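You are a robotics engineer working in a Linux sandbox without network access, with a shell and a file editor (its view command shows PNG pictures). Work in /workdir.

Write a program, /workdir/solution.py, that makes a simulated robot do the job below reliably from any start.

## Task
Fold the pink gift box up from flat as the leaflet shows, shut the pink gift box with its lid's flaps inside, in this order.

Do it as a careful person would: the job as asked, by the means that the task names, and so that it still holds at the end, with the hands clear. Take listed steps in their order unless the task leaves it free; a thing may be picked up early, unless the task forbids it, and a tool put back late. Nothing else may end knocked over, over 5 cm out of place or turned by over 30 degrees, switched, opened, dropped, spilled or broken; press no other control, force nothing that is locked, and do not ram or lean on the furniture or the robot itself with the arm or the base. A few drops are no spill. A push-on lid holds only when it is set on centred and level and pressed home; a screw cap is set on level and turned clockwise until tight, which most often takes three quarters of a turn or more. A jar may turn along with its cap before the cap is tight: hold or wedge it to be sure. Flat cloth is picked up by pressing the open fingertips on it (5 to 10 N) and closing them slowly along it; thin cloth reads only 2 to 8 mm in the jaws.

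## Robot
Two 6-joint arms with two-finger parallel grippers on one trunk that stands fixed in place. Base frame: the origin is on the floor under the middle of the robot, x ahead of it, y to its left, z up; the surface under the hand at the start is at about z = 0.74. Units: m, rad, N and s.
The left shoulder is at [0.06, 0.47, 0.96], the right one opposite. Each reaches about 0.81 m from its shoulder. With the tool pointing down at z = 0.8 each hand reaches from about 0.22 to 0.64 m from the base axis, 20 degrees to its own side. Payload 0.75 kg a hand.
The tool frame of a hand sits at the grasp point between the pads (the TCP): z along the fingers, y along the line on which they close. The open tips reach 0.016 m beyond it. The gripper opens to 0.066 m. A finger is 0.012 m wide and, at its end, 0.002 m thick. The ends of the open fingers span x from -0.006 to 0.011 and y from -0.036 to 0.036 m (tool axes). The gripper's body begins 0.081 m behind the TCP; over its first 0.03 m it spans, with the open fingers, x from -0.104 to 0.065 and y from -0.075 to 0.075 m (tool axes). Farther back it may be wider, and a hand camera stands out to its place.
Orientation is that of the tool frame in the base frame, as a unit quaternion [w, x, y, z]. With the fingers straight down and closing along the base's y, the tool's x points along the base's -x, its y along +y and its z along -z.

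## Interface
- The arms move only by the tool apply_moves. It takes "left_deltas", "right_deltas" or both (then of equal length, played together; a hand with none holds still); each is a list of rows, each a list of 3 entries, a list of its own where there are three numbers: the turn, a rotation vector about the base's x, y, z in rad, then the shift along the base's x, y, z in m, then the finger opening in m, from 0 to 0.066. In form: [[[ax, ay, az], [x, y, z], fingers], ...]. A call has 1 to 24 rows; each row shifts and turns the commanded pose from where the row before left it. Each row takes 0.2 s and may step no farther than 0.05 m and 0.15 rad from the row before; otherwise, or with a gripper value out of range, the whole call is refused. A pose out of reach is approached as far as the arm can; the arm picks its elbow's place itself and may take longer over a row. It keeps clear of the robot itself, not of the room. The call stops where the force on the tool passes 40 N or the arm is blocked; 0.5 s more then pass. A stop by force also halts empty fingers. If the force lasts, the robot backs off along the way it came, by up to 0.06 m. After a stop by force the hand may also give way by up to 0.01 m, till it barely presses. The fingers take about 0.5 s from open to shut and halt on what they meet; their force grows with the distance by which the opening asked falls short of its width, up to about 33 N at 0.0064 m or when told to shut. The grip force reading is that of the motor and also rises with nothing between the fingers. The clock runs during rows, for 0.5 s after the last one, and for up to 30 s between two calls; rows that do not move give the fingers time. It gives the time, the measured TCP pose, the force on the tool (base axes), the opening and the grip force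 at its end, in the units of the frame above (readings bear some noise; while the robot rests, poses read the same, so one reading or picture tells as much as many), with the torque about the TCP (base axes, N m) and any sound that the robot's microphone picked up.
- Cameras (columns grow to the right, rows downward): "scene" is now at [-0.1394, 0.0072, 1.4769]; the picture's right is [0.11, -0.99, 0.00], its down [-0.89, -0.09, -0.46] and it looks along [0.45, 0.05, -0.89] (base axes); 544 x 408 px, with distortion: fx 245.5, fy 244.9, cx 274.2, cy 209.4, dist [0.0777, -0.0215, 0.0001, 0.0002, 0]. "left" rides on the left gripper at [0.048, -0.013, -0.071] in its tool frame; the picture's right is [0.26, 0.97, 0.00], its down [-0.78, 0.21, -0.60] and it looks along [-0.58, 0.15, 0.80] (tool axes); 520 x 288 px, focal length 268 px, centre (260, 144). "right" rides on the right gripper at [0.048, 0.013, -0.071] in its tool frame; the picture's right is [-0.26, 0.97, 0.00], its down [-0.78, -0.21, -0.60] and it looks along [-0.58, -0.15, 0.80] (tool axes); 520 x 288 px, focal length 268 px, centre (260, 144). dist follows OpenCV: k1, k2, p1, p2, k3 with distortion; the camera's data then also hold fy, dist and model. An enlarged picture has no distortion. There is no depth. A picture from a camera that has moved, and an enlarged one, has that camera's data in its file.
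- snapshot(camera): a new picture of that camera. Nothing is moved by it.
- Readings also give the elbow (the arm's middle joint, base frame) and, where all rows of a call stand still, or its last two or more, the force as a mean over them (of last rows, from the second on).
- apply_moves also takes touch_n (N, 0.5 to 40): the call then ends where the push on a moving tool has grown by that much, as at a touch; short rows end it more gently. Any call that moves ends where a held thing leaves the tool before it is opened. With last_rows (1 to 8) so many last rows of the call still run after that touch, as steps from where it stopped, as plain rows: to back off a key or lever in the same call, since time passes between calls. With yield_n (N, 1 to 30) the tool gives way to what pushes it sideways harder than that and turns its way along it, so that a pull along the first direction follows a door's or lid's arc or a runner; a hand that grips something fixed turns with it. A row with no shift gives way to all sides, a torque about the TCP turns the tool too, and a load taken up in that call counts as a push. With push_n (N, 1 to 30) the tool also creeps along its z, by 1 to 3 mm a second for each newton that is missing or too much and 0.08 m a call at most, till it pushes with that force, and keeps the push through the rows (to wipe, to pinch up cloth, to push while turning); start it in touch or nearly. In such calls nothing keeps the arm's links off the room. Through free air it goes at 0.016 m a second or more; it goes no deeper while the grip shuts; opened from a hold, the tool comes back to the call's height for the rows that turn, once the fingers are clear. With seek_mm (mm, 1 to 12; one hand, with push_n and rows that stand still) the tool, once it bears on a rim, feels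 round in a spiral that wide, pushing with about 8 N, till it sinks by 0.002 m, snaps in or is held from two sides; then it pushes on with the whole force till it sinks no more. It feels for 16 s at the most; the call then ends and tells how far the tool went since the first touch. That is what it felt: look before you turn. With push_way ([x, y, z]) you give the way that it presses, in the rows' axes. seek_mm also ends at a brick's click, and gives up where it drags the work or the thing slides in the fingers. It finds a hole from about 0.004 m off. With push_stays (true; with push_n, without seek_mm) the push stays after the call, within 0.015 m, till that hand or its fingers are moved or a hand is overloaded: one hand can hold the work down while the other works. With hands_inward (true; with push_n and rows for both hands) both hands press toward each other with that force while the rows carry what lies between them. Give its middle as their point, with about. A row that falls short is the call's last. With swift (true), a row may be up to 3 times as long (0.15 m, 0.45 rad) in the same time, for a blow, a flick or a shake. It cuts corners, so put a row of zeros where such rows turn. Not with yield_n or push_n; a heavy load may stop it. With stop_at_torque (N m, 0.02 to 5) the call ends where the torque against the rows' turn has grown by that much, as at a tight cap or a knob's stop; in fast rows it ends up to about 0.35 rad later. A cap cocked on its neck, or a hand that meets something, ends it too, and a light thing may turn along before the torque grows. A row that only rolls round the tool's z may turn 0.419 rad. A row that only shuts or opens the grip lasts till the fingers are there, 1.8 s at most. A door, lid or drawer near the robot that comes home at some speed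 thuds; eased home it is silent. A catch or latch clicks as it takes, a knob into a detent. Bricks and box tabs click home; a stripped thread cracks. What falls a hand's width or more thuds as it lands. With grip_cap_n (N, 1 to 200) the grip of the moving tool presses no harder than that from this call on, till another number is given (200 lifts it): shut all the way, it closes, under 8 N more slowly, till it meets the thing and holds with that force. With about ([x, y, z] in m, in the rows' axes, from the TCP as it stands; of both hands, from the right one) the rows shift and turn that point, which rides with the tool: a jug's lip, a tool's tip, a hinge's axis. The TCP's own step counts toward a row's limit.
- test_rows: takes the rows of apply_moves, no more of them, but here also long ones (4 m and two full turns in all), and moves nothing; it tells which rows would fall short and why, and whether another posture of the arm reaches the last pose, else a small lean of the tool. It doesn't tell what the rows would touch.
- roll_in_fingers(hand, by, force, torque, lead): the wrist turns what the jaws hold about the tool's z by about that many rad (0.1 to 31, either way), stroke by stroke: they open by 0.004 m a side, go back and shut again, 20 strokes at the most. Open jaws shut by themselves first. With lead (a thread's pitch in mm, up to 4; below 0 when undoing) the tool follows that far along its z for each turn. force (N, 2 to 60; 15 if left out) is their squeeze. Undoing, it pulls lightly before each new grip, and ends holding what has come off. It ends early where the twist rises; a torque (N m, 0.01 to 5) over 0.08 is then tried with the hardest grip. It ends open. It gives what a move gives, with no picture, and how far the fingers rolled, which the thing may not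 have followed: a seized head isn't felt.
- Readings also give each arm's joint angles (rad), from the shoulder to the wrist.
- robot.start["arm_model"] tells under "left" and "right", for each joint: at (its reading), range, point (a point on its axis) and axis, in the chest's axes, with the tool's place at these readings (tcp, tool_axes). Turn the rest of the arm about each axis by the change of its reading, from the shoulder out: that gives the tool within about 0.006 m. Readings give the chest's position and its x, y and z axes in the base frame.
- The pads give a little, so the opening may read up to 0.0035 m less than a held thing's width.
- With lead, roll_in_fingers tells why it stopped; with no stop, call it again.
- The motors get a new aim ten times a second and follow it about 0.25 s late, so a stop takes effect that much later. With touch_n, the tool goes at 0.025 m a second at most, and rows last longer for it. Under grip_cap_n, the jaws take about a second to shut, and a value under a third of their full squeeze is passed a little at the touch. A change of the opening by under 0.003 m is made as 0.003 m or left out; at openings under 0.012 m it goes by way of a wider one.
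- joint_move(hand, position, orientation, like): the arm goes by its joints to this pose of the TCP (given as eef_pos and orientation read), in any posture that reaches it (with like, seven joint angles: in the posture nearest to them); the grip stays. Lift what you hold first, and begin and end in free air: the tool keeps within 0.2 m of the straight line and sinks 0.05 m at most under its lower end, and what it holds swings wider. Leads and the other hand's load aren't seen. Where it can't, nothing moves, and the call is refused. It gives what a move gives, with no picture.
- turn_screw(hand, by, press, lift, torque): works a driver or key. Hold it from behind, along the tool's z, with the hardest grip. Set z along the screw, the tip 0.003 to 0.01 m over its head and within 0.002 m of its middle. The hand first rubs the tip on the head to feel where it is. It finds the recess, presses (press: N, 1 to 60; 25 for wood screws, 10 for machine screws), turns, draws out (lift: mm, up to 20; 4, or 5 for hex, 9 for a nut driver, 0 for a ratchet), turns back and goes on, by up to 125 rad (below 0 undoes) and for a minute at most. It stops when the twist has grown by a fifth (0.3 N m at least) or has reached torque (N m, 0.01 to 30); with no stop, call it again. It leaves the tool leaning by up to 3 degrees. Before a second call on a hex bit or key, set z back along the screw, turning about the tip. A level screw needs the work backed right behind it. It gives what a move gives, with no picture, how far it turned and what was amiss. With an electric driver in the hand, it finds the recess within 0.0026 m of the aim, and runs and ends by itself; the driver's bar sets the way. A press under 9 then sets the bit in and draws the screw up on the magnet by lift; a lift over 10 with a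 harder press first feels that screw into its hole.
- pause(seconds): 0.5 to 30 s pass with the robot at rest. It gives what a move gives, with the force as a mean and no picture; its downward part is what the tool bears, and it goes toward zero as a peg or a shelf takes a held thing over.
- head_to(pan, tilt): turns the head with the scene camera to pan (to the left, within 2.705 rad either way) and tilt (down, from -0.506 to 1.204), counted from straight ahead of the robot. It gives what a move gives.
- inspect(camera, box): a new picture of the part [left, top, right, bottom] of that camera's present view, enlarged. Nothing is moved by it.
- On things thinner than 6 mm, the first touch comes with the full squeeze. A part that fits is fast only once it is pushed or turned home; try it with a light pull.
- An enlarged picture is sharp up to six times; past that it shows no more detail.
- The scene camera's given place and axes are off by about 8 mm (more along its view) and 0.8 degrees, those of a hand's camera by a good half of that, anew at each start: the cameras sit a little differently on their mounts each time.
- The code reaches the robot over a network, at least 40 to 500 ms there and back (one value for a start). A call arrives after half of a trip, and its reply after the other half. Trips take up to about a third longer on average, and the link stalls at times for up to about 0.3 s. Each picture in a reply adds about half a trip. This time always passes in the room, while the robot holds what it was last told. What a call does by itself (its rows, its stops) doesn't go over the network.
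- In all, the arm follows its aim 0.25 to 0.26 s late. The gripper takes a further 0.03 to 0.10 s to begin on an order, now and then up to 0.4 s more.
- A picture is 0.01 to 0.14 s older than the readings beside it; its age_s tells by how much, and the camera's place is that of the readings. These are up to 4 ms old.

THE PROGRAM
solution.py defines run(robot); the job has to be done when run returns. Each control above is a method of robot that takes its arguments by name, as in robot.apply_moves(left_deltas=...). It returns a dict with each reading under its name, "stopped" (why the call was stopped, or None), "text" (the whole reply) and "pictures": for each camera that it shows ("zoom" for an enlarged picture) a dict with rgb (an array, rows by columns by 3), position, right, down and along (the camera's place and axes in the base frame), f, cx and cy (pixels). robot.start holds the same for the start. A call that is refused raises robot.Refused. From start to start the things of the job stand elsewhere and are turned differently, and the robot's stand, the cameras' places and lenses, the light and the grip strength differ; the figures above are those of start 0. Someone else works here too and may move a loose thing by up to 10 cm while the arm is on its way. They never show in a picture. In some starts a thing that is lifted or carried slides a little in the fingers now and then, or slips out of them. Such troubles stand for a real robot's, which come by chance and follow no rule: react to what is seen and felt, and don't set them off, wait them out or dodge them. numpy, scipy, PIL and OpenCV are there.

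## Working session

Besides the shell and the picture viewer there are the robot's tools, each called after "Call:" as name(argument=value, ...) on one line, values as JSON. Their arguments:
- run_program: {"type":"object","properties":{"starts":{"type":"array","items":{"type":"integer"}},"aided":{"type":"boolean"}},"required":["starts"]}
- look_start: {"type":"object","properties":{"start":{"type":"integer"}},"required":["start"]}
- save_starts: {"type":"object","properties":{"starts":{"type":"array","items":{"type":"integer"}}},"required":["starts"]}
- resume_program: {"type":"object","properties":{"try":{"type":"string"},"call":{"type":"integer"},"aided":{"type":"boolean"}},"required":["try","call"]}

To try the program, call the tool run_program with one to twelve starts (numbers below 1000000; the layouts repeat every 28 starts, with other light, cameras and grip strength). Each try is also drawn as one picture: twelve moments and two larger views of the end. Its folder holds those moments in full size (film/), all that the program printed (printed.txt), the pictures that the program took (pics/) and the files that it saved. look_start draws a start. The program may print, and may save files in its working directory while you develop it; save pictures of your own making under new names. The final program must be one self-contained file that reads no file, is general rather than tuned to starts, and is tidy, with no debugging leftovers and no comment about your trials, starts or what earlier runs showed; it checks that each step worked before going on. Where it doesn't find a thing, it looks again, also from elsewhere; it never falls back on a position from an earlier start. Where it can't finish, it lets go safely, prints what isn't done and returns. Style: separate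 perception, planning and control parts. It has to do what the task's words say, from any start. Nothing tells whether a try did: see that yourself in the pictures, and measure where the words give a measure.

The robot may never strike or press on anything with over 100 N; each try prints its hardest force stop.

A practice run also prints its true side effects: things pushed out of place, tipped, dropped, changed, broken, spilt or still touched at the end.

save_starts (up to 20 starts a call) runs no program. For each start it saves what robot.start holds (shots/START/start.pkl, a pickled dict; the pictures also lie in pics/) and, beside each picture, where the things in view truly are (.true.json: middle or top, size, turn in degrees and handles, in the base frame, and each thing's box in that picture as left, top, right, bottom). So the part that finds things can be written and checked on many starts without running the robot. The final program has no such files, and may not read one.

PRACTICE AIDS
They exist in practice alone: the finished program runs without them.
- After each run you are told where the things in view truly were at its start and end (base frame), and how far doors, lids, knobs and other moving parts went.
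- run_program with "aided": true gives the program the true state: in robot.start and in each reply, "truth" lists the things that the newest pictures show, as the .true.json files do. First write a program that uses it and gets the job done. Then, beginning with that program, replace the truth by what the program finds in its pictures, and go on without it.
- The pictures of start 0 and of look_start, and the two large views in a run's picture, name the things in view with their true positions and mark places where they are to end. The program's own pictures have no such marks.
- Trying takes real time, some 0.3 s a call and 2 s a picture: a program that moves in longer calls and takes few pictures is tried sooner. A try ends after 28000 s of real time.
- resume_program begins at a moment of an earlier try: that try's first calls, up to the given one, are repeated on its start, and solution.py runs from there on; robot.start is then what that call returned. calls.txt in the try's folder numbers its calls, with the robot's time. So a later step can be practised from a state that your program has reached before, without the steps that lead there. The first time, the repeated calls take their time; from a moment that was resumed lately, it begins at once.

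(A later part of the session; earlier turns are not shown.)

```bash
cd /workdir; cat src/b_vision.py; dev/mk
```

```text
# ======================================================================== perception

Picture = namedtuple('Picture', 'rgb focal centre camera')
Outline = namedtuple('Outline', 'marks pixels inward weight')
Sighting = namedtuple('Sighting', 'place folds matched share')

MARKS = np.vstack([panel.marks for panel in PANELS])
MARK_WAYS = np.vstack([panel.ways for panel in PANELS])
MARK_PANEL = np.concatenate([[k] * len(panel.marks) for k, panel in enumerate(PANELS)])


def disc(radius):
    return cv2.getStructuringElement(cv2.MORPH_ELLIPSE, (2 * radius + 1, 2 * radius + 1))


def sample(image, pixels, order=1):
    return map_coordinates(image, [pixels[..., 1], pixels[..., 0]], order=order, mode='nearest')


def largest_patch(mask):
    """The pixels of the largest connected patch of a mask."""
    count, labels, stats, _ = cv2.connectedComponentsWithStats(mask.astype(np.uint8))
    if count < 2:
        raise Mishap('a picture does not show what it should')
    return np.argwhere(labels == 1 + stats[1:, cv2.CC_STAT_AREA].argmax())[:, ::-1]


def project(picture, points, camera=None):
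    seen = (camera or picture.camera).inverse()(points)
    return picture.centre + picture.focal * seen[..., :2] / np.maximum(seen[..., 2:], 1)


class View:
    """A picture, sorted into pink card, the table's red rim and the robot's dark body."""

    def __init__(self, picture):
        rgb, self.focal, self.centre, self.camera = picture
        rgb = cv2.GaussianBlur(rgb.astype(np.float32), (0, 0), 0.7)
        self.grey = rgb.mean(2)
        red, blue = ((rgb[..., k] - rgb[..., 1]) / (self.grey + 10) for k in (0, 2))
        self.rim = (red > 0.5) & (blue < 0.02)
        off_rim = cv2.dilate(self.rim.astype(np.uint8), disc(2)) == 0
        sure = (red > 0.17) & off_rim & (self.grey > 60)
        level = np.percentile(red[sure], 30) if sure.sum() > 300 else 0.27
        self.card = np.clip((red - level) / 0.26 + 1.04, 0, 1) * off_rim
        dark = (self.grey < 0.5 * np.percentile(self.grey, 85)) & (self.card < 0.7) & (red > level - 0.42)
        body = cv2.morphologyEx((dark & off_rim).astype(np.uint8), cv2.MORPH_OPEN, disc(4))
        hidden = cv2.dilate(cv2.morphologyEx(body, cv2.MORPH_CLOSE, disc(5)), disc(4))
        hidden[[0, 1, -2, -1]] = hidden[:, [0, 1, -2, -1]] = 1
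        self.hidden = hidden.astype(np.float32)

    def rays(self, pixels):
        flat = (pixels - self.centre) / self.focal
        return np.c_[flat, np.ones(len(flat))] @ self.camera.axes.T

    def on_level(self, pixels, z):
        rays = self.rays(pixels)
        return self.camera.origin + rays * ((z - self.camera.origin[2]) / rays[:, 2:])


class Shape:
    """The modelled box with given crease angles, in its own axes."""

    def __init__(self, folds):
        self.frames = unfold(folds)
        axes = np.array([self.frames[panel.name].axes for panel in PANELS])[MARK_PANEL]
        origins = np.array([self.frames[panel.name].origin for panel in PANELS])[MARK_PANEL]
        self.points = np.einsum('nij,nj->ni', axes, MARKS) + origins
        self.ways = np.einsum('nij,nj->ni', axes, MARK_WAYS)

    def cast(self, eye, rays):
        """For each ray: whether it first meets a pink face (cut edges are grey), and how far off."""
        depth, pink = np.full(len(rays), np.inf), np.zeros(len(rays), bool)
        for panel in PANELS:
            frame = self.frames[panel.name]
            planes = panel.planes @ frame.axes.T
            rate = planes @ rays.T + 1e-12
            reach = (panel.offsets - planes @ (eye - frame.origin))[:, None] / rate
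            entries = np.where(rate < 0, reach, -np.inf)
            entry = entries.max(0)
            hit = (entry < np.where(rate > 0, reach, np.inf).min(0)) & (entry > 0) & (entry < depth)
            depth[hit], pink[hit] = entry[hit], panel.pink[entries[:, hit].argmax(0)]
        return pink, depth

    def outline(self, view, place, with_hidden=False):
        """The borders of pink that the view should show of the box at this place."""
        points = place(self.points)
        pixels, depth = project(view, points), view.camera.inverse()(points)[:, 2]
        marks = np.flatnonzero((depth > 30) & (with_hidden | (sample(view.hidden, pixels) < 0.5)))
        pixels = pixels[marks]
        along = project(view, place(self.points + self.ways)[marks]) - pixels
        scale = np.linalg.norm(along, axis=1) + 1e-9
        across = along[:, ::-1] * [-1, 1] / scale[:, None]
        rays = view.rays(np.vstack([pixels + 1.2 * across, pixels - 1.2 * across])) @ place.axes
        pink, far = (v.reshape(2, -1) for v in self.cast(place.inverse()(view.camera.origin), rays))
        keep = (pink[0] != pink[1]) & (far.min(0) > depth[marks] - 6)
        inward = across * np.where(pink[0], 1, -1)[:, None]
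        marks, pixels, inward, spacing = marks[keep], pixels[keep], inward[keep], 5 * scale[keep]
        off, beside = (np.abs(pixels @ way.T - (pixels * way).sum(1)) for way in (inward, inward[:, ::-1] * [-1, 1]))
        twins = ((off < 2) & (beside < spacing / 2) & (inward @ inward.T > 0.9)).sum(1)
        return Outline(marks, pixels, inward, np.minimum(spacing / 6, 1.5) / np.maximum(twins, 1))


def border_offsets(view, edge, reach):
    """How far inward of each modelled border the nearest seen one lies (inf where none does)."""
    steps = np.arange(-reach - 2, reach + 3)
    probes = edge.pixels[:, None] + steps[:, None] * edge.inward[:, None]
    card = sample(view.card, probes)
    before, after = card[:, :-1], card[:, 1:]
    crossing = (before < 0.6) & (after >= 0.6) & (sample(view.hidden, probes)[:, 1:] < 0.5)
    where = np.where(crossing, steps[:-1] + (0.6 - before) / np.maximum(after - before, 1e-6), np.inf)
    nearest = where[np.arange(len(where)), np.abs(where).argmin(1)]
    return np.where(np.abs(nearest) <= reach, nearest, np.inf)


def seen_borders(view, place, shape, reach):
    """The modelled borders that have a seen one within reach, moved onto it."""
    edge = shape.outline(view, place)
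    offsets = border_offsets(view, edge, reach)
    found = np.isfinite(offsets)
    marks, pixels, inward, weight = (column[found] for column in edge)
    return Outline(marks, pixels + inward * offsets[found, None], inward, weight)


def agreement(views, places, folds):
    """Borders that the pictures bear out, less those that they lack."""
    shape, total = Shape(folds), 0.0
    for view, place in zip(views, places):
        edge = shape.outline(view, place)
        total += edge.weight @ (np.exp(-(border_offsets(view, edge, 6) / 3.5) ** 2) - 0.4)
    return total


def borne_out(views, places, folds):
    """For each panel: how much of its outline the views bear out, and how much of it they should show."""
    shape, matched, expected = Shape(folds), 0, 0
    for view, place in zip(views, places):
        edge = shape.outline(view, place)
        found = np.isfinite(border_offsets(view, edge, 2))
        matched += np.bincount(MARK_PANEL[edge.marks], edge.weight * found, len(PANELS))
        expected += np.bincount(MARK_PANEL[edge.marks], edge.weight, len(PANELS))
    return matched, expected


def sighting(views, places, folds):
    matched, expected = (part.sum() for part in borne_out(views, places, folds))
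    return Sighting(places[0], folds, matched, (matched + 0.1) / (expected + 1))


def settle(views, borders, model, x, reach):
    """One robust least-squares step of a model toward seen borders.

    The model maps x, whose entries count in expected errors, to the box's place as each view has
    it and to the crease angles.
    """
    def misses(at):
        places, folds = model(at)
        points = Shape(folds).points
        return np.concatenate([((project(view, place(points[seen.marks])) - seen.pixels) * seen.inward).sum(1)
                               for view, place, seen in zip(views, places, borders)])

    unit, miss = np.eye(len(x)), misses(x)
    slope = np.array([(misses(x + 1e-3 * way) - miss) * 1e3 for way in unit]).T
    step, soft = np.zeros(len(x)), float(reach)
    for _ in range(6):
        weight = np.concatenate([seen.weight for seen in borders]) / (1 + ((miss + slope @ step) / soft) ** 2) ** 2 / 6
        step = -np.linalg.solve(slope.T * weight @ slope + unit, slope.T @ (weight * miss) + x)
        soft = max(soft / 1.6, reach / 4, 1.2)
    return x + step


def align(views, model, x, reaches):
    """Fit a model (see settle) to the views, pairing borders over ever shorter reaches."""
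    for reach in reaches:
        places, folds = model(x)
        shape = Shape(folds)
        x = settle(views, [seen_borders(view, place, shape, reach) for view, place in zip(views, places)],
                   model, x, reach)
    return x


def nudge(x, shift, swing):
    return Frame(x[:3] * shift, from_vector(x[3:6] * swing))


def refine(views, place, folds, doubt, reaches=(8, 5, 3, 3)):
    """Fit the box's place on the table and its creases, each as far as it is in doubt.

    The first view's camera is trusted; the others may be turned a little.
    """
    def model(x):
        moved = place @ Frame.level((x[0] * 8, x[1] * 8, 0), x[2] * 3)
        bent = {name: folds[name] + doubt[name] * dx for name, dx in zip(doubt, x[3:])}
        turns = x[3 + len(doubt):].reshape(-1, 3)
        return [moved] + [view.camera @ Frame(ZERO, from_vector(0.4 * dx)) @ view.camera.inverse() @ moved
                          for view, dx in zip(views[1:], turns)], {**folds, **bent}

    return model(align(views, model, np.zeros(len(doubt) + 3 * len(views)), reaches))


def search(view, place, folds, span, swing, grain):
    """The place on a grid round the given one where the box's outline fits the view best."""
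    shape, pixel = Shape(folds), length(view.camera.origin - place.origin) / view.focal
    edge = shape.outline(view, place, with_hidden=True)
    points, probe = shape.points[edge.marks[::2]], edge.inward[::2] * 0.6 * grain / pixel
    card = cv2.GaussianBlur(view.card, (0, 0), 0.5 * grain / pixel)
    steps = np.arange(-span, span + 1, grain)
    shifts = np.array([(x, y, 0) for x in steps for y in steps])
    best = []
    for yaw in np.arange(-swing, swing + 0.1, grain / 3):
        turned = place @ Frame.about(EY * 60, UP, yaw)
        pixels = project(view, turned(points) + shifts[:, None])
        contrast = sample(card, pixels + probe, 0) - sample(card, pixels - probe, 0)
        scores = (contrast * (1 - sample(view.hidden, pixels, 0))).sum(1)
        best.append((scores.max(), Frame(turned.origin + shifts[scores.argmax()], turned.axes)))
    return max(best, key=lambda option: option[0])[1]


def locate(view, place, folds, anywhere=False):
    """Find a box of known shape in one view, close to a place or anywhere round it."""
    if anywhere:
        place = search(view, place, folds, 144, 48, 12)
    return sighting([view], *refine([view], search(view, place, folds, 21, 6, 3), folds, {}))


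def fit_blank(view, place, reaches):
    """The flat blank's place as a view has it whose camera is not yet calibrated."""
    pivot = Frame(view.camera(UP * 120))

    def model(x):
        return [pivot @ nudge(x, 10, 3) @ pivot.inverse() @ place], FLAT

    return sighting([view], *model(align([view], model, np.zeros(6), reaches)))


def find_blank(view):
    """The flat blank, whichever way round it lies."""
    patch = largest_patch(cv2.morphologyEx((view.card > 0.6).astype(np.uint8), cv2.MORPH_CLOSE, disc(1)))
    middle = view.on_level(patch, TABLE_Z).mean(0)
    places = [search(view, Frame.level(middle, yaw) @ Frame(-EY * 55), FLAT, 72, 48, 9) for yaw in (0, 90, 180, 270)]
    places = [place if place.axes[0, 0] > 0 else place @ Frame(ZERO, np.diag([-1, 1, 1])) for place in places]
    return max((fit_blank(view, place, (12, 8, 5, 3, 3))._replace(place=place) for place in places),
               key=lambda seen: seen.matched)


def seek(views, places, folds, names, margin):
    """Try these creases over their whole range; they change only where that fits better by the margin."""
    angles = np.arange(-4.0, 125, 4) if len(names) == 1 else np.arange(0.0, 110, 9)
    options = [{**folds, **dict(zip(names, option))} for option in product(angles, repeat=len(names))]
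    scores = [agreement(views, places, option) for option in options]
    return options[np.argmax(scores)] if max(scores) > agreement(views, places, folds) + margin else folds


def read_creases(views, place, folds, doubtful):
    """Fit place and creases to several views, seeking the doubtful creases and any that are not where they were."""
    doubt = {name: 5 if name in doubtful else 2.5 for name in folds if name != 'base' and 'tab' not in name}
    places, _ = refine(views, place, folds, {})
    chained = [(panel.parent, panel.name) for panel in PANELS if {panel.parent, panel.name} <= set(doubtful)]
    for names in chained + 2 * [(name,) for name in doubtful]:
        folds = seek(views, places, folds, names, 3)
    for panel, matched, expected in zip(PANELS, *borne_out(views, places, folds)):
        if panel.name in doubt and matched < 0.4 * expected - 2:
            folds = seek(views, places, folds, [panel.name], 0.4 * expected + 2)
    return sighting(views, *refine(views, places[0], folds, doubt))


def table_edge(view, z):
    """How far ahead of the robot the table begins, from the upper border of its red rim."""
    rim = cv2.morphologyEx(view.rim.astype(np.uint8), cv2.MORPH_OPEN, np.ones((3, 9), np.uint8))
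    columns = np.flatnonzero(rim.any(0))
    if len(columns) < 40:
        raise Mishap("the table's edge is not in sight")
    return float(np.median(view.on_level(np.c_[columns, rim.argmax(0)[columns] - 0.5], z)[:, 0]))


def fingertip_corners(views, hand):
    """The four corners of the open fingertips, in the pictures of that hand's own camera."""
    grey = np.percentile([view.grey for view in views], 85, axis=0)
    zoom, width = 3, grey.shape[1]
    grey = cv2.resize(grey, None, fx=zoom, fy=zoom, interpolation=cv2.INTER_CUBIC)[:, ::SIDE[hand]]
    corners = []
    for (left, right, top, bottom), ways in (((110, 225, 20, 135), ((1, -1), (1, 0.3))),
                                             ((300, 410, 65, 175), ((0, -1), (-1, -0.1)))):
        part = grey[zoom * top:zoom * bottom, zoom * left:zoom * right]
        dark = part < 0.55 * np.percentile(part, 10) + 0.45 * np.percentile(part, 65)
        finger = largest_patch(cv2.morphologyEx(dark.astype(np.uint8), cv2.MORPH_OPEN, disc(2)))
        corners += [(finger[np.argsort(finger @ way)[-5:]].mean(0) - 1) / zoom + (left, top) for way in ways]
    return np.array(corners) if hand == LEFT else np.array(corners) * [-1, 1] + [width - 1, 0]


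def camera_shift(hand, views, tool):
    """How far a hand's camera truly sits from its stated place, in its own axes.

    tool: the tool frame when the first of the views was taken.
    """
    seen = fingertip_corners(views, hand)
    corners = tool([(x, side * SIDE[hand] * y, TIP[2]) for side in (-1, 1)
                    for x, y in ((TIP[0] + TIP_HALF_WIDTH, OPEN / 2 + 0.4), (TIP[0] - TIP_HALF_WIDTH, OPEN / 2))])

    def misses(shift):
        return np.r_[(project(views[0], corners, views[0].camera @ Frame(shift)) - seen).ravel(), shift / 6]

    return Frame(least_squares(misses, ZERO, loss='soft_l1').x)


Calibration = namedtuple('Calibration', 'place offsets mounts head share')
JOINT_DOUBT = np.array([0.7, 0.5, 0.5, 2.5, 2.5, 2.5])


def calibrate(scene, shots, place):
    """Fit the joints' offsets and the cameras' mounts to views of the flat blank.

    shots: for each hand, a list of its camera's view and the joint angles read with it.
    """
    shape, views, borders, shifts = Shape(FLAT), [scene], [], {}
    for hand in HANDS:
        shifts[hand] = camera_shift(hand, [view for view, _ in shots[hand]], tool_frame(hand, shots[hand][0][1]))
        views += [view for view, _ in shots[hand]]
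    for view in views:
        own = fit_blank(view, place, (45, 35, 25, 18, 12, 8, 5, 3, 3))
        seen = seen_borders(view, own.place, shape, 2)
        borders.append(seen._replace(weight=seen.weight * own.share ** 3))

    def state(x):
        return Calibration(place @ Frame.level(x[:3] * (20, 20, 1), x[3] * 2),
                           dict(zip(HANDS, x[4:16].reshape(2, 6) * JOINT_DOUBT)),
                           {hand: shifts[hand] @ nudge(dx, 0.5, 0.5) for hand, dx in zip(HANDS, x[16:28].reshape(2, 6))},
                           nudge(x[28:], 10, 1), None)

    def model(x):
        true = state(x)
        cameras = [scene.camera @ true.head] + [
            hand_camera(hand, view.camera, joints, true.offsets[hand], true.mounts[hand])
            for hand in HANDS for view, joints in shots[hand]]
        return [view.camera @ camera.inverse() @ true.place for view, camera in zip(views, cameras)], FLAT

    x = np.zeros(34)
    for reach in (60, 20, 8, 4):
        x = settle(views, borders, model, x, reach)
    x = align(views, model, x, (8, 4))
    return state(x)._replace(share=sighting(views, *model(x)).share)


def hand_camera(hand, stated, joints, offsets, mount):
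    """Where a hand's camera truly is, given where the joints' readings put it."""
    return tool_frame(hand, joints + offsets) @ tool_frame(hand, joints).inverse() @ stated @ mount


class Eyes:
    """Takes pictures and gives them the cameras' true places, as far as these are known."""

    def __init__(self, robot):
        self.robot, self.head, self.mounts = robot, Frame(), dict.fromkeys(HANDS, Frame())
        self.whole = None

    @staticmethod
    def unpack(picture):
        axes = Rotation.from_matrix(np.c_[picture['right'], picture['down'], picture['along']]).as_matrix()
        return Picture(picture['rgb'], picture['f'], np.array([picture['cx'], picture['cy']]) - 0.5,
                       Frame(np.array(picture['position']) * 1000, axes))

    def turn_head(self, pan):
        self.robot.head_to(pan=np.radians(pan), tilt=np.radians(52))
        self.robot.pause(seconds=0.5)
        self.whole = self.unpack(self.robot.snapshot(camera='scene')['pictures']['scene'])

    def scene(self, middle, half_width):
        """An enlarged view of the head's camera round a point."""
        size = np.array(self.whole.rgb.shape[1::-1])
        half = np.array([1, 0.75]) * self.whole.focal * half_width / self.whole.camera.inverse()(middle)[2]
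        centre = np.clip(project(self.whole, middle), half, size - half)
        box = [int(round(v)) for v in (*(centre - half), *(centre + half))]
        picture = self.unpack(self.robot.inspect(camera='scene', box=box)['pictures']['zoom'])
        return View(picture._replace(camera=picture.camera @ self.head))

    def box(self, place, folds, margin=55):
        """A view of the head's camera that takes in the whole box."""
        points = place(Shape(folds).points)
        low, high = points.min(0), points.max(0)
        return self.scene((low + high) / 2, max(high[1] - low[1], 250) / 2 + margin)

    def hand(self, arm):
        picture = self.unpack(self.robot.snapshot(camera=arm.hand)['pictures'][arm.hand])
        return View(picture._replace(
            camera=hand_camera(arm.hand, picture.camera, arm.motors, arm.offsets, self.mounts[arm.hand])))
```

Call:
run_program(starts=[45,31,34,30,39,41,43,38,47,46,37,40], aided=true)

```text
start 45: the program ran to its end; ended at 565 s after 344 calls; force stops 2, the hardest at 40 N; side effects: gift box roll is still touched; gift box inner is still touched; picture: runs/082_start45/film.png
truly, at the start (base frame, m): pink gift box middle [0.453, 0.046, 0.741], turned -170.0 degrees; pink gift box right back ear middle [0.359, -0.07, 0.741], turned to 0.0 degrees (shut 90.0, open 0.0); pink gift box right lid wing middle [0.386, -0.163, 0.741], turned to 0.0 degrees (shut 90.0, open 0.0); pink gift box right side middle [0.342, 0.026, 0.741], turned to 0.0 degrees (shut 90.0, open 0.0); pink gift box lid middle [0.487, -0.142, 0.741], turned to 0.0 degrees (shut 90.0, open 0.0); pink gift box back wall middle [0.471, -0.05, 0.741], turned to -0.0 degrees (shut 90.0, open 0.0); pink gift box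 inner wall middle [0.427, 0.192, 0.741], turned to -0.0 degrees (shut 90.0, open 0.0); pink gift box wall top middle [0.431, 0.168, 0.741], turned to -0.0 degrees (shut 90.0, open 0.0); pink gift box front wall middle [0.436, 0.143, 0.741], turned to -0.0 degrees (shut 90.0, open 0.0); pink gift box lid flap middle [0.503, -0.229, 0.741], turned to 0.0 degrees (shut 90.0, open 0.0); pink gift box right front ear middle [0.324, 0.125, 0.741], turned to 0.0 degrees (shut 90.0, open 0.0); pink gift box left front ear middle [0.546, 0.165, 0.741], turned to -0.0 degrees (shut 90.0, open 0.0); pink gift box left lid wing middle [0.589, -0.126, 0.741], turned to 0.0 degrees (shut 90.0, open 0.0); pink gift box left back ear middle [0.581, -0.03, 0.741], turned to 0.0 degrees (shut 90.0, open 0.0); pink gift box left side middle [0.564, 0.066, 0.741], turned to 0.0 degrees (shut 90.0, open 0.0); leaflet middle [0.712, 0.114, 0.873], turned -93.0 degrees
truly, at the end (base frame, m): pink gift box middle [0.328, 0.313, 0.776], turned 91.0 degrees; pink gift box wall top middle [0.348, 0.331, 0.883], turned to 3.0 degrees (shut 90.0, open 0.0); pink gift box front wall middle [0.358, 0.327, 0.861], turned to 53.7 degrees (shut 90.0, open 0.0); pink gift box inner wall middle [0.336, 0.334, 0.905], turned to 1.8 degrees (shut 90.0, open 0.0); pink gift box left front ear middle [0.343, 0.253, 0.868], turned to 81.6 degrees (shut 90.0, open 0.0); pink gift box right front ear middle [0.34, 0.397, 0.843], turned to 84.2 degrees (shut 90.0, open 0.0); pink gift box left side middle [0.313, 0.216, 0.801], turned to 69.3 degrees (shut 90.0, open 0.0); pink gift box right side middle [0.308, 0.411, 0.771], turned to 72.9 degrees (shut 90.0, open 0.0); pink gift box left back ear middle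 [0.264, 0.225, 0.731], turned to 64.6 degrees (shut 90.0, open 0.0); pink gift box right back ear middle [0.264, 0.377, 0.713], turned to 83.5 degrees (shut 90.0, open 0.0); pink gift box back wall middle [0.279, 0.299, 0.692], turned to -0.9 degrees (shut 90.0, open 0.0); blue vent cap middle [0.495, 0.56, 0.748], turned -90.0 degrees; pink gift box lid middle [0.235, 0.285, 0.611], turned to -0.9 degrees (shut 90.0, open 0.0); pink gift box left lid wing middle [0.236, 0.183, 0.625], turned to 1.3 degrees (shut 90.0, open 0.0); refill bottle middle [0.585, 0.56, 0.767], turned -90.0 degrees; pink gift box right lid wing middle [0.231, 0.387, 0.593], turned to 0.3 degrees (shut 90.0, open 0.0)
truly, parts that move: pink gift box right back ear turns from 90 (shut) to 0 (open) degrees: 0 at the start, -0.9 to 154.2 on the way, 83.5 at the end; pink gift box right lid wing turns from 90 (shut) to 0 (open) degrees: 0 at the start, -1.5 to 0.3 on the way, 0.3 at the end; pink gift box right side turns from 90 (shut) to 0 (open) degrees: 0 at the start, 0 to 135 on the way, 72.9 at the end; pink gift box lid turns from 90 (shut) to 0 (open) degrees: 0 at the start, -1.1 to 10.7 on the way, -0.9 at the end; pink gift box back wall turns from 90 (shut) to 0 (open) degrees: -0 at the start, -1.8 to 5 on the way, -0.9 at the end; pink gift box inner wall turns from 90 (shut) to 0 (open) degrees: -0 at the start, -0 to 6.4 on the way, 1.8 at the end; pink gift box wall top turns from 90 (shut) to 0 (open) degrees: -0 at the start, -0 to 13.3 on the way, 3 at the end; pink gift box front wall turns from 90 (shut) to 0 (open) degrees: -0 at the start, -4.7 to 91.6 on the way, 53.7 at the end
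While turning in the far front ear: a move was stopped in row 2 (right hand): the force on the tool passed its limit at 40 N.
While rolling the front wall in: a move was stopped in row 3 (left hand): the force on the tool passed its limit at 40 N.
While looking at the box: the box is not in sight.
While looking at the box: the box is not in sight.
While looking at the box: the box is not in sight.
While looking at the box: the box is not in sight.

start 31: the program ran to its end; ended at 1461 s after 706 calls; force stops 2, the hardest at 56 N; side effects: none; picture: runs/082_start31/film.png
truly, at the start (base frame, m): pink gift box middle [0.467, -0.048, 0.741], turned 0.0 degrees; pink gift box left front ear middle [0.355, -0.149, 0.741], turned to -0.0 degrees (shut 90.0, open 0.0); pink gift box inner wall middle [0.468, -0.196, 0.741], turned to 0.0 degrees (shut 90.0, open 0.0); pink gift box left back ear middle [0.354, 0.049, 0.741], turned to 0.0 degrees (shut 90.0, open 0.0); pink gift box wall top middle [0.468, -0.171, 0.741], turned to -0.0 degrees (shut 90.0, open 0.0); pink gift box front wall middle [0.468, -0.146, 0.741], turned to -0.0 degrees (shut 90.0, open 0.0); pink gift box left lid wing middle [0.363, 0.145, 0.741], turned to 0.0 degrees (shut 90.0, open 0.0); pink gift box left side middle [0.354, -0.049, 0.741], turned to 0.0 degrees (shut 90.0, open 0.0); pink gift box back wall middle [0.467, 0.05, 0.741], turned to -0.0 degrees (shut 90.0, open 0.0); pink gift box lid middle [0.466, 0.143, 0.741], turned to 0.0 degrees (shut 90.0, open 0.0); pink gift box right front ear middle [0.581, -0.148, 0.741], turned to -0.0 degrees (shut 90.0, open 0.0); pink gift box lid flap middle [0.466, 0.232, 0.741], turned to 0.0 degrees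 (shut 90.0, open 0.0); pink gift box right side middle [0.581, -0.047, 0.741], turned to 0.0 degrees (shut 90.0, open 0.0); pink gift box right back ear middle [0.58, 0.05, 0.741], turned to 0.0 degrees (shut 90.0, open 0.0); pink gift box right lid wing middle [0.57, 0.147, 0.741], turned to 0.0 degrees (shut 90.0, open 0.0)
truly, at the end (base frame, m): pink gift box middle [0.421, 0.028, 0.741], turned -2.0 degrees; pink gift box lid flap middle [0.428, 0.242, 0.879], turned to 63.4 degrees (shut 90.0, open 0.0); pink gift box left lid wing middle [0.342, 0.186, 0.83], turned to 98.4 degrees (shut 90.0, open 0.0); pink gift box lid middle [0.426, 0.191, 0.816], turned to -0.7 degrees (shut 90.0, open 0.0); pink gift box right lid wing middle [0.51, 0.18, 0.83], turned to 99.7 degrees (shut 90.0, open 0.0); pink gift box wall top middle [0.418, -0.046, 0.785], turned to 80.7 degrees (shut 90.0, open 0.0); pink gift box front wall middle [0.418, -0.049, 0.763], turned to 89.4 degrees (shut 90.0, open 0.0); pink gift box back wall middle [0.424, 0.121, 0.756], turned to 40.9 degrees (shut 90.0, open 0.0); pink gift box left back ear middle [0.357, 0.104, 0.762], turned to 87.6 degrees (shut 90.0, open 0.0); pink gift box inner wall middle [0.418, -0.042, 0.764], turned to 98.2 degrees (shut 90.0, open 0.0); pink gift box right back ear middle [0.491, 0.101, 0.763], turned to 84.1 degrees (shut 90.0, open 0.0); pink gift box left side middle [0.33, 0.031, 0.763], turned to 91.6 degrees (shut 90.0, open 0.0); pink gift box right side middle [0.513, 0.025, 0.763], turned to 88.6 degrees (shut 90.0, open 0.0); blue vent cap middle [0.495, 0.51, 0.748], turned -90.0 degrees; refill bottle middle [0.585, 0.51, 0.767], turned -90.0 degrees; leaflet middle [0.737, 0.015, 0.873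], turned -88.0 degrees
truly, parts that move: pink gift box left front ear turns from 90 (shut) to 0 (open) degrees: -0 at the start, -0.7 to 152.3 on the way, 89.6 at the end; pink gift box inner wall turns from 90 (shut) to 0 (open) degrees: 0 at the start, 0 to 112.2 on the way, 98.2 at the end; pink gift box left back ear turns from 90 (shut) to 0 (open) degrees: 0 at the start, -0.8 to 153.6 on the way, 87.6 at the end; pink gift box wall top turns from 90 (shut) to 0 (open) degrees: -0 at the start, -0.2 to 98.4 on the way, 80.7 at the end; pink gift box front wall turns from 90 (shut) to 0 (open) degrees: -0 at the start, -3.2 to 91.5 on the way, 89.4 at the end; pink gift box left lid wing turns from 90 (shut) to 0 (open) degrees: 0 at the start, -1.5 to 172 on the way, 98.4 at the end; pink gift box left side turns from 90 (shut) to 0 (open) degrees: 0 at the start, 0 to 134.8 on the way, 91.6 at the end; pink gift box back wall turns from 90 (shut) to 0 (open) degrees: -0 at the start, -2.8 to 90.6 on the way, 40.9 at the end
While raising the lid's flap: a move was stopped in row 3 (left hand): the force on the tool passed its limit at 56 N.
While shutting the lid: the lid does not stand over the box.
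While shutting the lid: the lid does not stand over the box.
While shutting the lid: the lid does not stand over the box.
While shutting the lid: a move was stopped in row 1 (right hand): the force on the tool passed its limit at 40 N.

start 34: the program ran to its end; ended at 1101 s after 551 calls; force stops 0; side effects: none; picture: runs/082_start34/film.png
truly, at the start (base frame, m): pink gift box middle [0.472, -0.111, 0.741], turned -1.0 degrees; pink gift box left front ear middle [0.357, -0.209, 0.741], turned to -0.0 degrees (shut 90.0, open 0.0); pink gift box left lid wing middle [0.372, 0.085, 0.741], turned to 0.0 degrees (shut 90.0, open 0.0); pink gift box left back ear middle [0.36, -0.011, 0.741], turned to 0.0 degrees (shut 90.0, open 0.0); pink gift box wall top middle [0.469, -0.234, 0.741], turned to -0.0 degrees (shut 90.0, open 0.0); pink gift box front wall middle [0.47, -0.209, 0.741], turned to -0.0 degrees (shut 90.0, open 0.0); pink gift box inner wall middle [0.469, -0.258, 0.741], turned to 0.0 degrees (shut 90.0, open 0.0); pink gift box left side middle [0.358, -0.109, 0.741], turned to 0.0 degrees (shut 90.0, open 0.0); pink gift box lid middle [0.475, 0.08, 0.741], turned to 0.0 degrees (shut 90.0, open 0.0); pink gift box back wall middle [0.473, -0.013, 0.741], turned to -0.0 degrees (shut 90.0, open 0.0); pink gift box right front ear middle [0.583, -0.213, 0.741], turned to -0.0 degrees (shut 90.0, open 0.0); pink gift box lid flap middle [0.477, 0.169, 0.741], turned to 0.0 degrees (shut 90.0, open 0.0); pink gift box right side middle [0.585, -0.113, 0.741], turned to 0.0 degrees (shut 90.0, open 0.0); pink gift box right lid wing middle [0.578, 0.081, 0.741], turned to 0.0 degrees (shut 90.0, open 0.0); pink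 gift box right back ear middle [0.586, -0.015, 0.741], turned to 0.0 degrees (shut 90.0, open 0.0)
truly, at the end (base frame, m): pink gift box middle [0.44, 0.009, 0.741], turned 12.0 degrees; pink gift box wall top middle [0.456, -0.063, 0.784], turned to 93.2 degrees (shut 90.0, open 0.0); pink gift box front wall middle [0.456, -0.066, 0.763], turned to 89.3 degrees (shut 90.0, open 0.0); pink gift box inner wall middle [0.455, -0.059, 0.763], turned to 85.9 degrees (shut 90.0, open 0.0); pink gift box lid flap middle [0.454, -0.055, 0.763], turned to 85.2 degrees (shut 90.0, open 0.0); pink gift box back wall middle [0.423, 0.085, 0.763], turned to 87.2 degrees (shut 90.0, open 0.0); pink gift box left back ear middle [0.359, 0.067, 0.763], turned to 89.3 degrees (shut 90.0, open 0.0); pink gift box left side middle [0.35, -0.01, 0.763], turned to 89.5 degrees (shut 90.0, open 0.0); pink gift box left lid wing middle [0.356, -0.004, 0.766], turned to 98.0 degrees (shut 90.0, open 0.0); pink gift box lid middle [0.439, 0.016, 0.782], turned to 94.4 degrees (shut 90.0, open 0.0); pink gift box right lid wing middle [0.522, 0.032, 0.766], turned to 98.9 degrees (shut 90.0, open 0.0); pink gift box right side middle [0.53, 0.029, 0.763], turned to 89.5 degrees (shut 90.0, open 0.0); blue vent cap middle [0.495, 0.56, 0.748], turned -90.0 degrees; leaflet middle [0.727, 0.0, 0.873], turned -90.0 degrees; refill bottle middle [0.585, 0.56, 0.767], turned -90.0 degrees
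truly, parts that move: pink gift box left front ear turns from 90 (shut) to 0 (open) degrees: -0 at the start, -0.8 to 152.3 on the way, 89.5 at the end; pink gift box left lid wing turns from 90 (shut) to 0 (open) degrees: 0 at the start, -1.5 to 172 on the way, 98 at the end; pink gift box left back ear turns from 90 (shut) to 0 (open) degrees: 0 at the start, -0.9 to 151.4 on the way, 89.3 at the end; pink gift box wall top turns from 90 (shut) to 0 (open) degrees: -0 at the start, -0.2 to 98.8 on the way, 93.2 at the end; pink gift box front wall turns from 90 (shut) to 0 (open) degrees: -0 at the start, -2.1 to 91.5 on the way, 89.3 at the end; pink gift box inner wall turns from 90 (shut) to 0 (open) degrees: 0 at the start, 0 to 111.9 on the way, 85.9 at the end; pink gift box left side turns from 90 (shut) to 0 (open) degrees: 0 at the start, 0 to 134.9 on the way, 89.5 at the end; pink gift box lid turns from 90 (shut) to 0 (open) degrees: 0 at the start, -1.8 to 94.4 on the way, 94.4 at the end

start 30: the program ran to its end; ended at 1079 s after 548 calls; force stops 0; side effects: none; picture: runs/082_start30/film.png
truly, at the start (base frame, m): pink gift box middle [0.483, -0.078, 0.741], turned -177.0 degrees; pink gift box right back ear middle [0.375, -0.182, 0.741], turned to 0.0 degrees (shut 90.0, open 0.0); pink gift box right lid wing middle [0.39, -0.278, 0.741], turned to 0.0 degrees (shut 90.0, open 0.0); pink gift box right front ear middle [0.364, 0.016, 0.741], turned to -0.0 degrees (shut 90.0, open 0.0); pink gift box right side middle [0.37, -0.084, 0.741], turned to 0.0 degrees (shut 90.0, open 0.0); pink gift box back wall middle [0.488, -0.176, 0.741], turned to -0.0 degrees (shut 90.0, open 0.0); pink gift box lid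 middle [0.493, -0.269, 0.741], turned to 0.0 degrees (shut 90.0, open 0.0); pink gift box inner wall middle [0.475, 0.069, 0.741], turned to 0.0 degrees (shut 90.0, open 0.0); pink gift box wall top middle [0.476, 0.045, 0.741], turned to -0.0 degrees (shut 90.0, open 0.0); pink gift box front wall middle [0.477, 0.02, 0.741], turned to -0.0 degrees (shut 90.0, open 0.0); pink gift box lid flap middle [0.498, -0.358, 0.741], turned to 0.0 degrees (shut 90.0, open 0.0); pink gift box left back ear middle [0.601, -0.17, 0.741], turned to 0.0 degrees (shut 90.0, open 0.0); pink gift box left lid wing middle [0.596, -0.267, 0.741], turned to 0.0 degrees (shut 90.0, open 0.0); pink gift box left side middle [0.596, -0.072, 0.741], turned to 0.0 degrees (shut 90.0, open 0.0); pink gift box left front ear middle [0.59, 0.028, 0.741], turned to -0.0 degrees (shut 90.0, open 0.0); leaflet middle [0.725, -0.051, 0.873], turned -85.0 degrees
truly, at the end (base frame, m): pink gift box middle [0.444, -0.008, 0.741], turned 162.0 degrees; pink gift box wall top middle [0.467, 0.062, 0.784], turned to 93.9 degrees (shut 90.0, open 0.0); pink gift box front wall middle [0.468, 0.065, 0.763], turned to 89.3 degrees (shut 90.0, open 0.0); pink gift box inner wall middle [0.466, 0.058, 0.763], turned to 85.1 degrees (shut 90.0, open 0.0); pink gift box lid flap middle [0.464, 0.054, 0.761], turned to 84.2 degrees (shut 90.0, open 0.0); pink gift box back wall middle [0.42, -0.082, 0.763], turned to 87.3 degrees (shut 90.0, open 0.0); pink gift box right side middle [0.357, 0.021, 0.763], turned to 89.6 degrees (shut 90.0, open 0.0); pink gift box right lid wing middle [0.362, 0.014, 0.765], turned to 98.1 degrees (shut 90.0, open 0.0); pink gift box right back ear middle [0.357, -0.057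, 0.763], turned to 89.3 degrees (shut 90.0, open 0.0); pink gift box lid middle [0.442, -0.015, 0.781], turned to 95.3 degrees (shut 90.0, open 0.0); pink gift box left lid wing middle [0.523, -0.039, 0.765], turned to 99.1 degrees (shut 90.0, open 0.0); pink gift box left side middle [0.531, -0.036, 0.763], turned to 89.6 degrees (shut 90.0, open 0.0); blue vent cap middle [0.495, 0.51, 0.748], turned -90.0 degrees; leaflet middle [0.725, -0.051, 0.873], turned -85.0 degrees; refill bottle middle [0.585, 0.51, 0.767], turned -90.0 degrees
truly, parts that move: pink gift box right back ear turns from 90 (shut) to 0 (open) degrees: 0 at the start, -1.7 to 155.2 on the way, 89.3 at the end; pink gift box right lid wing turns from 90 (shut) to 0 (open) degrees: 0 at the start, -1.5 to 172 on the way, 98.1 at the end; pink gift box right front ear turns from 90 (shut) to 0 (open) degrees: -0 at the start, -1.7 to 153.5 on the way, 89.5 at the end; pink gift box right side turns from 90 (shut) to 0 (open) degrees: 0 at the start, 0 to 135.7 on the way, 89.6 at the end; pink gift box back wall turns from 90 (shut) to 0 (open) degrees: -0 at the start, -4.8 to 90.6 on the way, 87.3 at the end; pink gift box lid turns from 90 (shut) to 0 (open) degrees: 0 at the start, -1.8 to 95.4 on the way, 95.3 at the end; pink gift box inner wall turns from 90 (shut) to 0 (open) degrees: 0 at the start, 0 to 111.2 on the way, 85.1 at the end; pink gift box wall top turns from 90 (shut) to 0 (open) degrees: -0 at the start, -0.2 to 98.7 on the way, 93.9 at the end

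start 39: the program ran to its end; ended at 1018 s after 569 calls; force stops 0; side effects: none; picture: runs/082_start39/film.png
truly, at the start (base frame, m): pink gift box middle [0.431, -0.038, 0.741], turned 9.0 degrees; pink gift box left front ear middle [0.335, -0.155, 0.741], turned to -0.0 degrees (shut 90.0, open 0.0); pink gift box inner wall middle [0.454, -0.184, 0.741], turned to 0.0 degrees (shut 90.0, open 0.0); pink gift box wall top middle [0.45, -0.16, 0.741], turned to -0.0 degrees (shut 90.0, open 0.0); pink gift box front wall middle [0.446, -0.136, 0.741], turned to -0.0 degrees (shut 90.0, open 0.0); pink gift box left side middle [0.319, -0.056, 0.741], turned to 0.0 degrees (shut 90.0, open 0.0); pink gift box right front ear middle [0.558, -0.12, 0.741], turned to -0.0 degrees (shut 90.0, open 0.0); pink gift box left lid wing middle [0.299, 0.137, 0.741], turned to 0.0 degrees (shut 90.0, open 0.0); pink gift box left back ear middle [0.304, 0.041, 0.741], turned to 0.0 degrees (shut 90.0, open 0.0); pink gift box right side middle [0.543, -0.021, 0.741], turned to 0.0 degrees (shut 90.0, open 0.0); pink gift box back wall middle [0.416, 0.059, 0.741], turned to -0.0 degrees (shut 90.0, open 0.0); pink gift box lid middle [0.401, 0.151, 0.741], turned to 0.0 degrees (shut 90.0, open 0.0); pink gift box lid flap middle [0.388, 0.238, 0.741], turned to 0.0 degrees (shut 90.0, open 0.0); pink gift box right back ear middle [0.527, 0.075, 0.741], turned to 0.0 degrees (shut 90.0, open 0.0); pink gift box right lid wing middle [0.503, 0.169, 0.741], turned to 0.0 degrees (shut 90.0, open 0.0); leaflet middle [0.698, 0.027, 0.873], turned -90.0 degrees
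truly, at the end (base frame, m): pink gift box middle [0.408, 0.017, 0.741], turned 1.0 degrees; pink gift box wall top middle [0.409, -0.057, 0.785], turned to 90.3 degrees (shut 90.0, open 0.0); pink gift box front wall middle [0.409, -0.06, 0.763], turned to 89.3 degrees (shut 90.0, open 0.0); pink gift box inner wall middle [0.409, -0.053, 0.763], turned to 88.8 degrees (shut 90.0, open 0.0); pink gift box lid flap middle [0.409, -0.048, 0.764], turned to 85.5 degrees (shut 90.0, open 0.0); pink gift box back wall middle [0.407, 0.094, 0.763], turned to 87.2 degrees (shut 90.0, open 0.0); pink gift box left back ear middle [0.339, 0.089, 0.763], turned to 89.3 degrees (shut 90.0, open 0.0); pink gift box lid middle [0.408, 0.024, 0.783], turned to 94.1 degrees (shut 90.0, open 0.0); pink gift box left side middle [0.316, 0.015, 0.763], turned to 89.3 degrees (shut 90.0, open 0.0); pink gift box left lid wing middle [0.323, 0.02, 0.767], turned to 98.5 degrees (shut 90.0, open 0.0); pink gift box right lid wing middle [0.492, 0.023, 0.767], turned to 98.4 degrees (shut 90.0, open 0.0); pink gift box right side middle [0.5, 0.018, 0.763], turned to 89.3 degrees (shut 90.0, open 0.0); blue vent cap middle [0.445, 0.56, 0.748], turned -90.0 degrees; refill bottle middle [0.535, 0.56, 0.767], turned -90.0 degrees; leaflet middle [0.698, 0.027, 0.873], turned -90.0 degrees
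truly, parts that move: pink gift box left front ear turns from 90 (shut) to 0 (open) degrees: -0 at the start, -0.5 to 153.4 on the way, 89.5 at the end; pink gift box inner wall turns from 90 (shut) to 0 (open) degrees: 0 at the start, 0 to 110.2 on the way, 88.8 at the end; pink gift box wall top turns from 90 (shut) to 0 (open) degrees: -0 at the start, -0.3 to 98.7 on the way, 90.3 at the end; pink gift box front wall turns from 90 (shut) to 0 (open) degrees: -0 at the start, -1.8 to 91.5 on the way, 89.3 at the end; pink gift box left side turns from 90 (shut) to 0 (open) degrees: 0 at the start, 0 to 134.6 on the way, 89.3 at the end; pink gift box right front ear turns from 90 (shut) to 0 (open) degrees: -0 at the start, -0.1 to 150.1 on the way, 89.5 at the end; pink gift box left lid wing turns from 90 (shut) to 0 (open) degrees: 0 at the start, -0.2 to 172 on the way, 98.5 at the end; pink gift box left back ear turns from 90 (shut) to 0 (open) degrees: 0 at the start, -0.6 to 151 on the way, 89.3 at the end
While raising the wings: the fingers missed the card.

start 41: the program ran to its end; ended at 1190 s after 569 calls; force stops 0; side effects: none; picture: runs/082_start41/film.png
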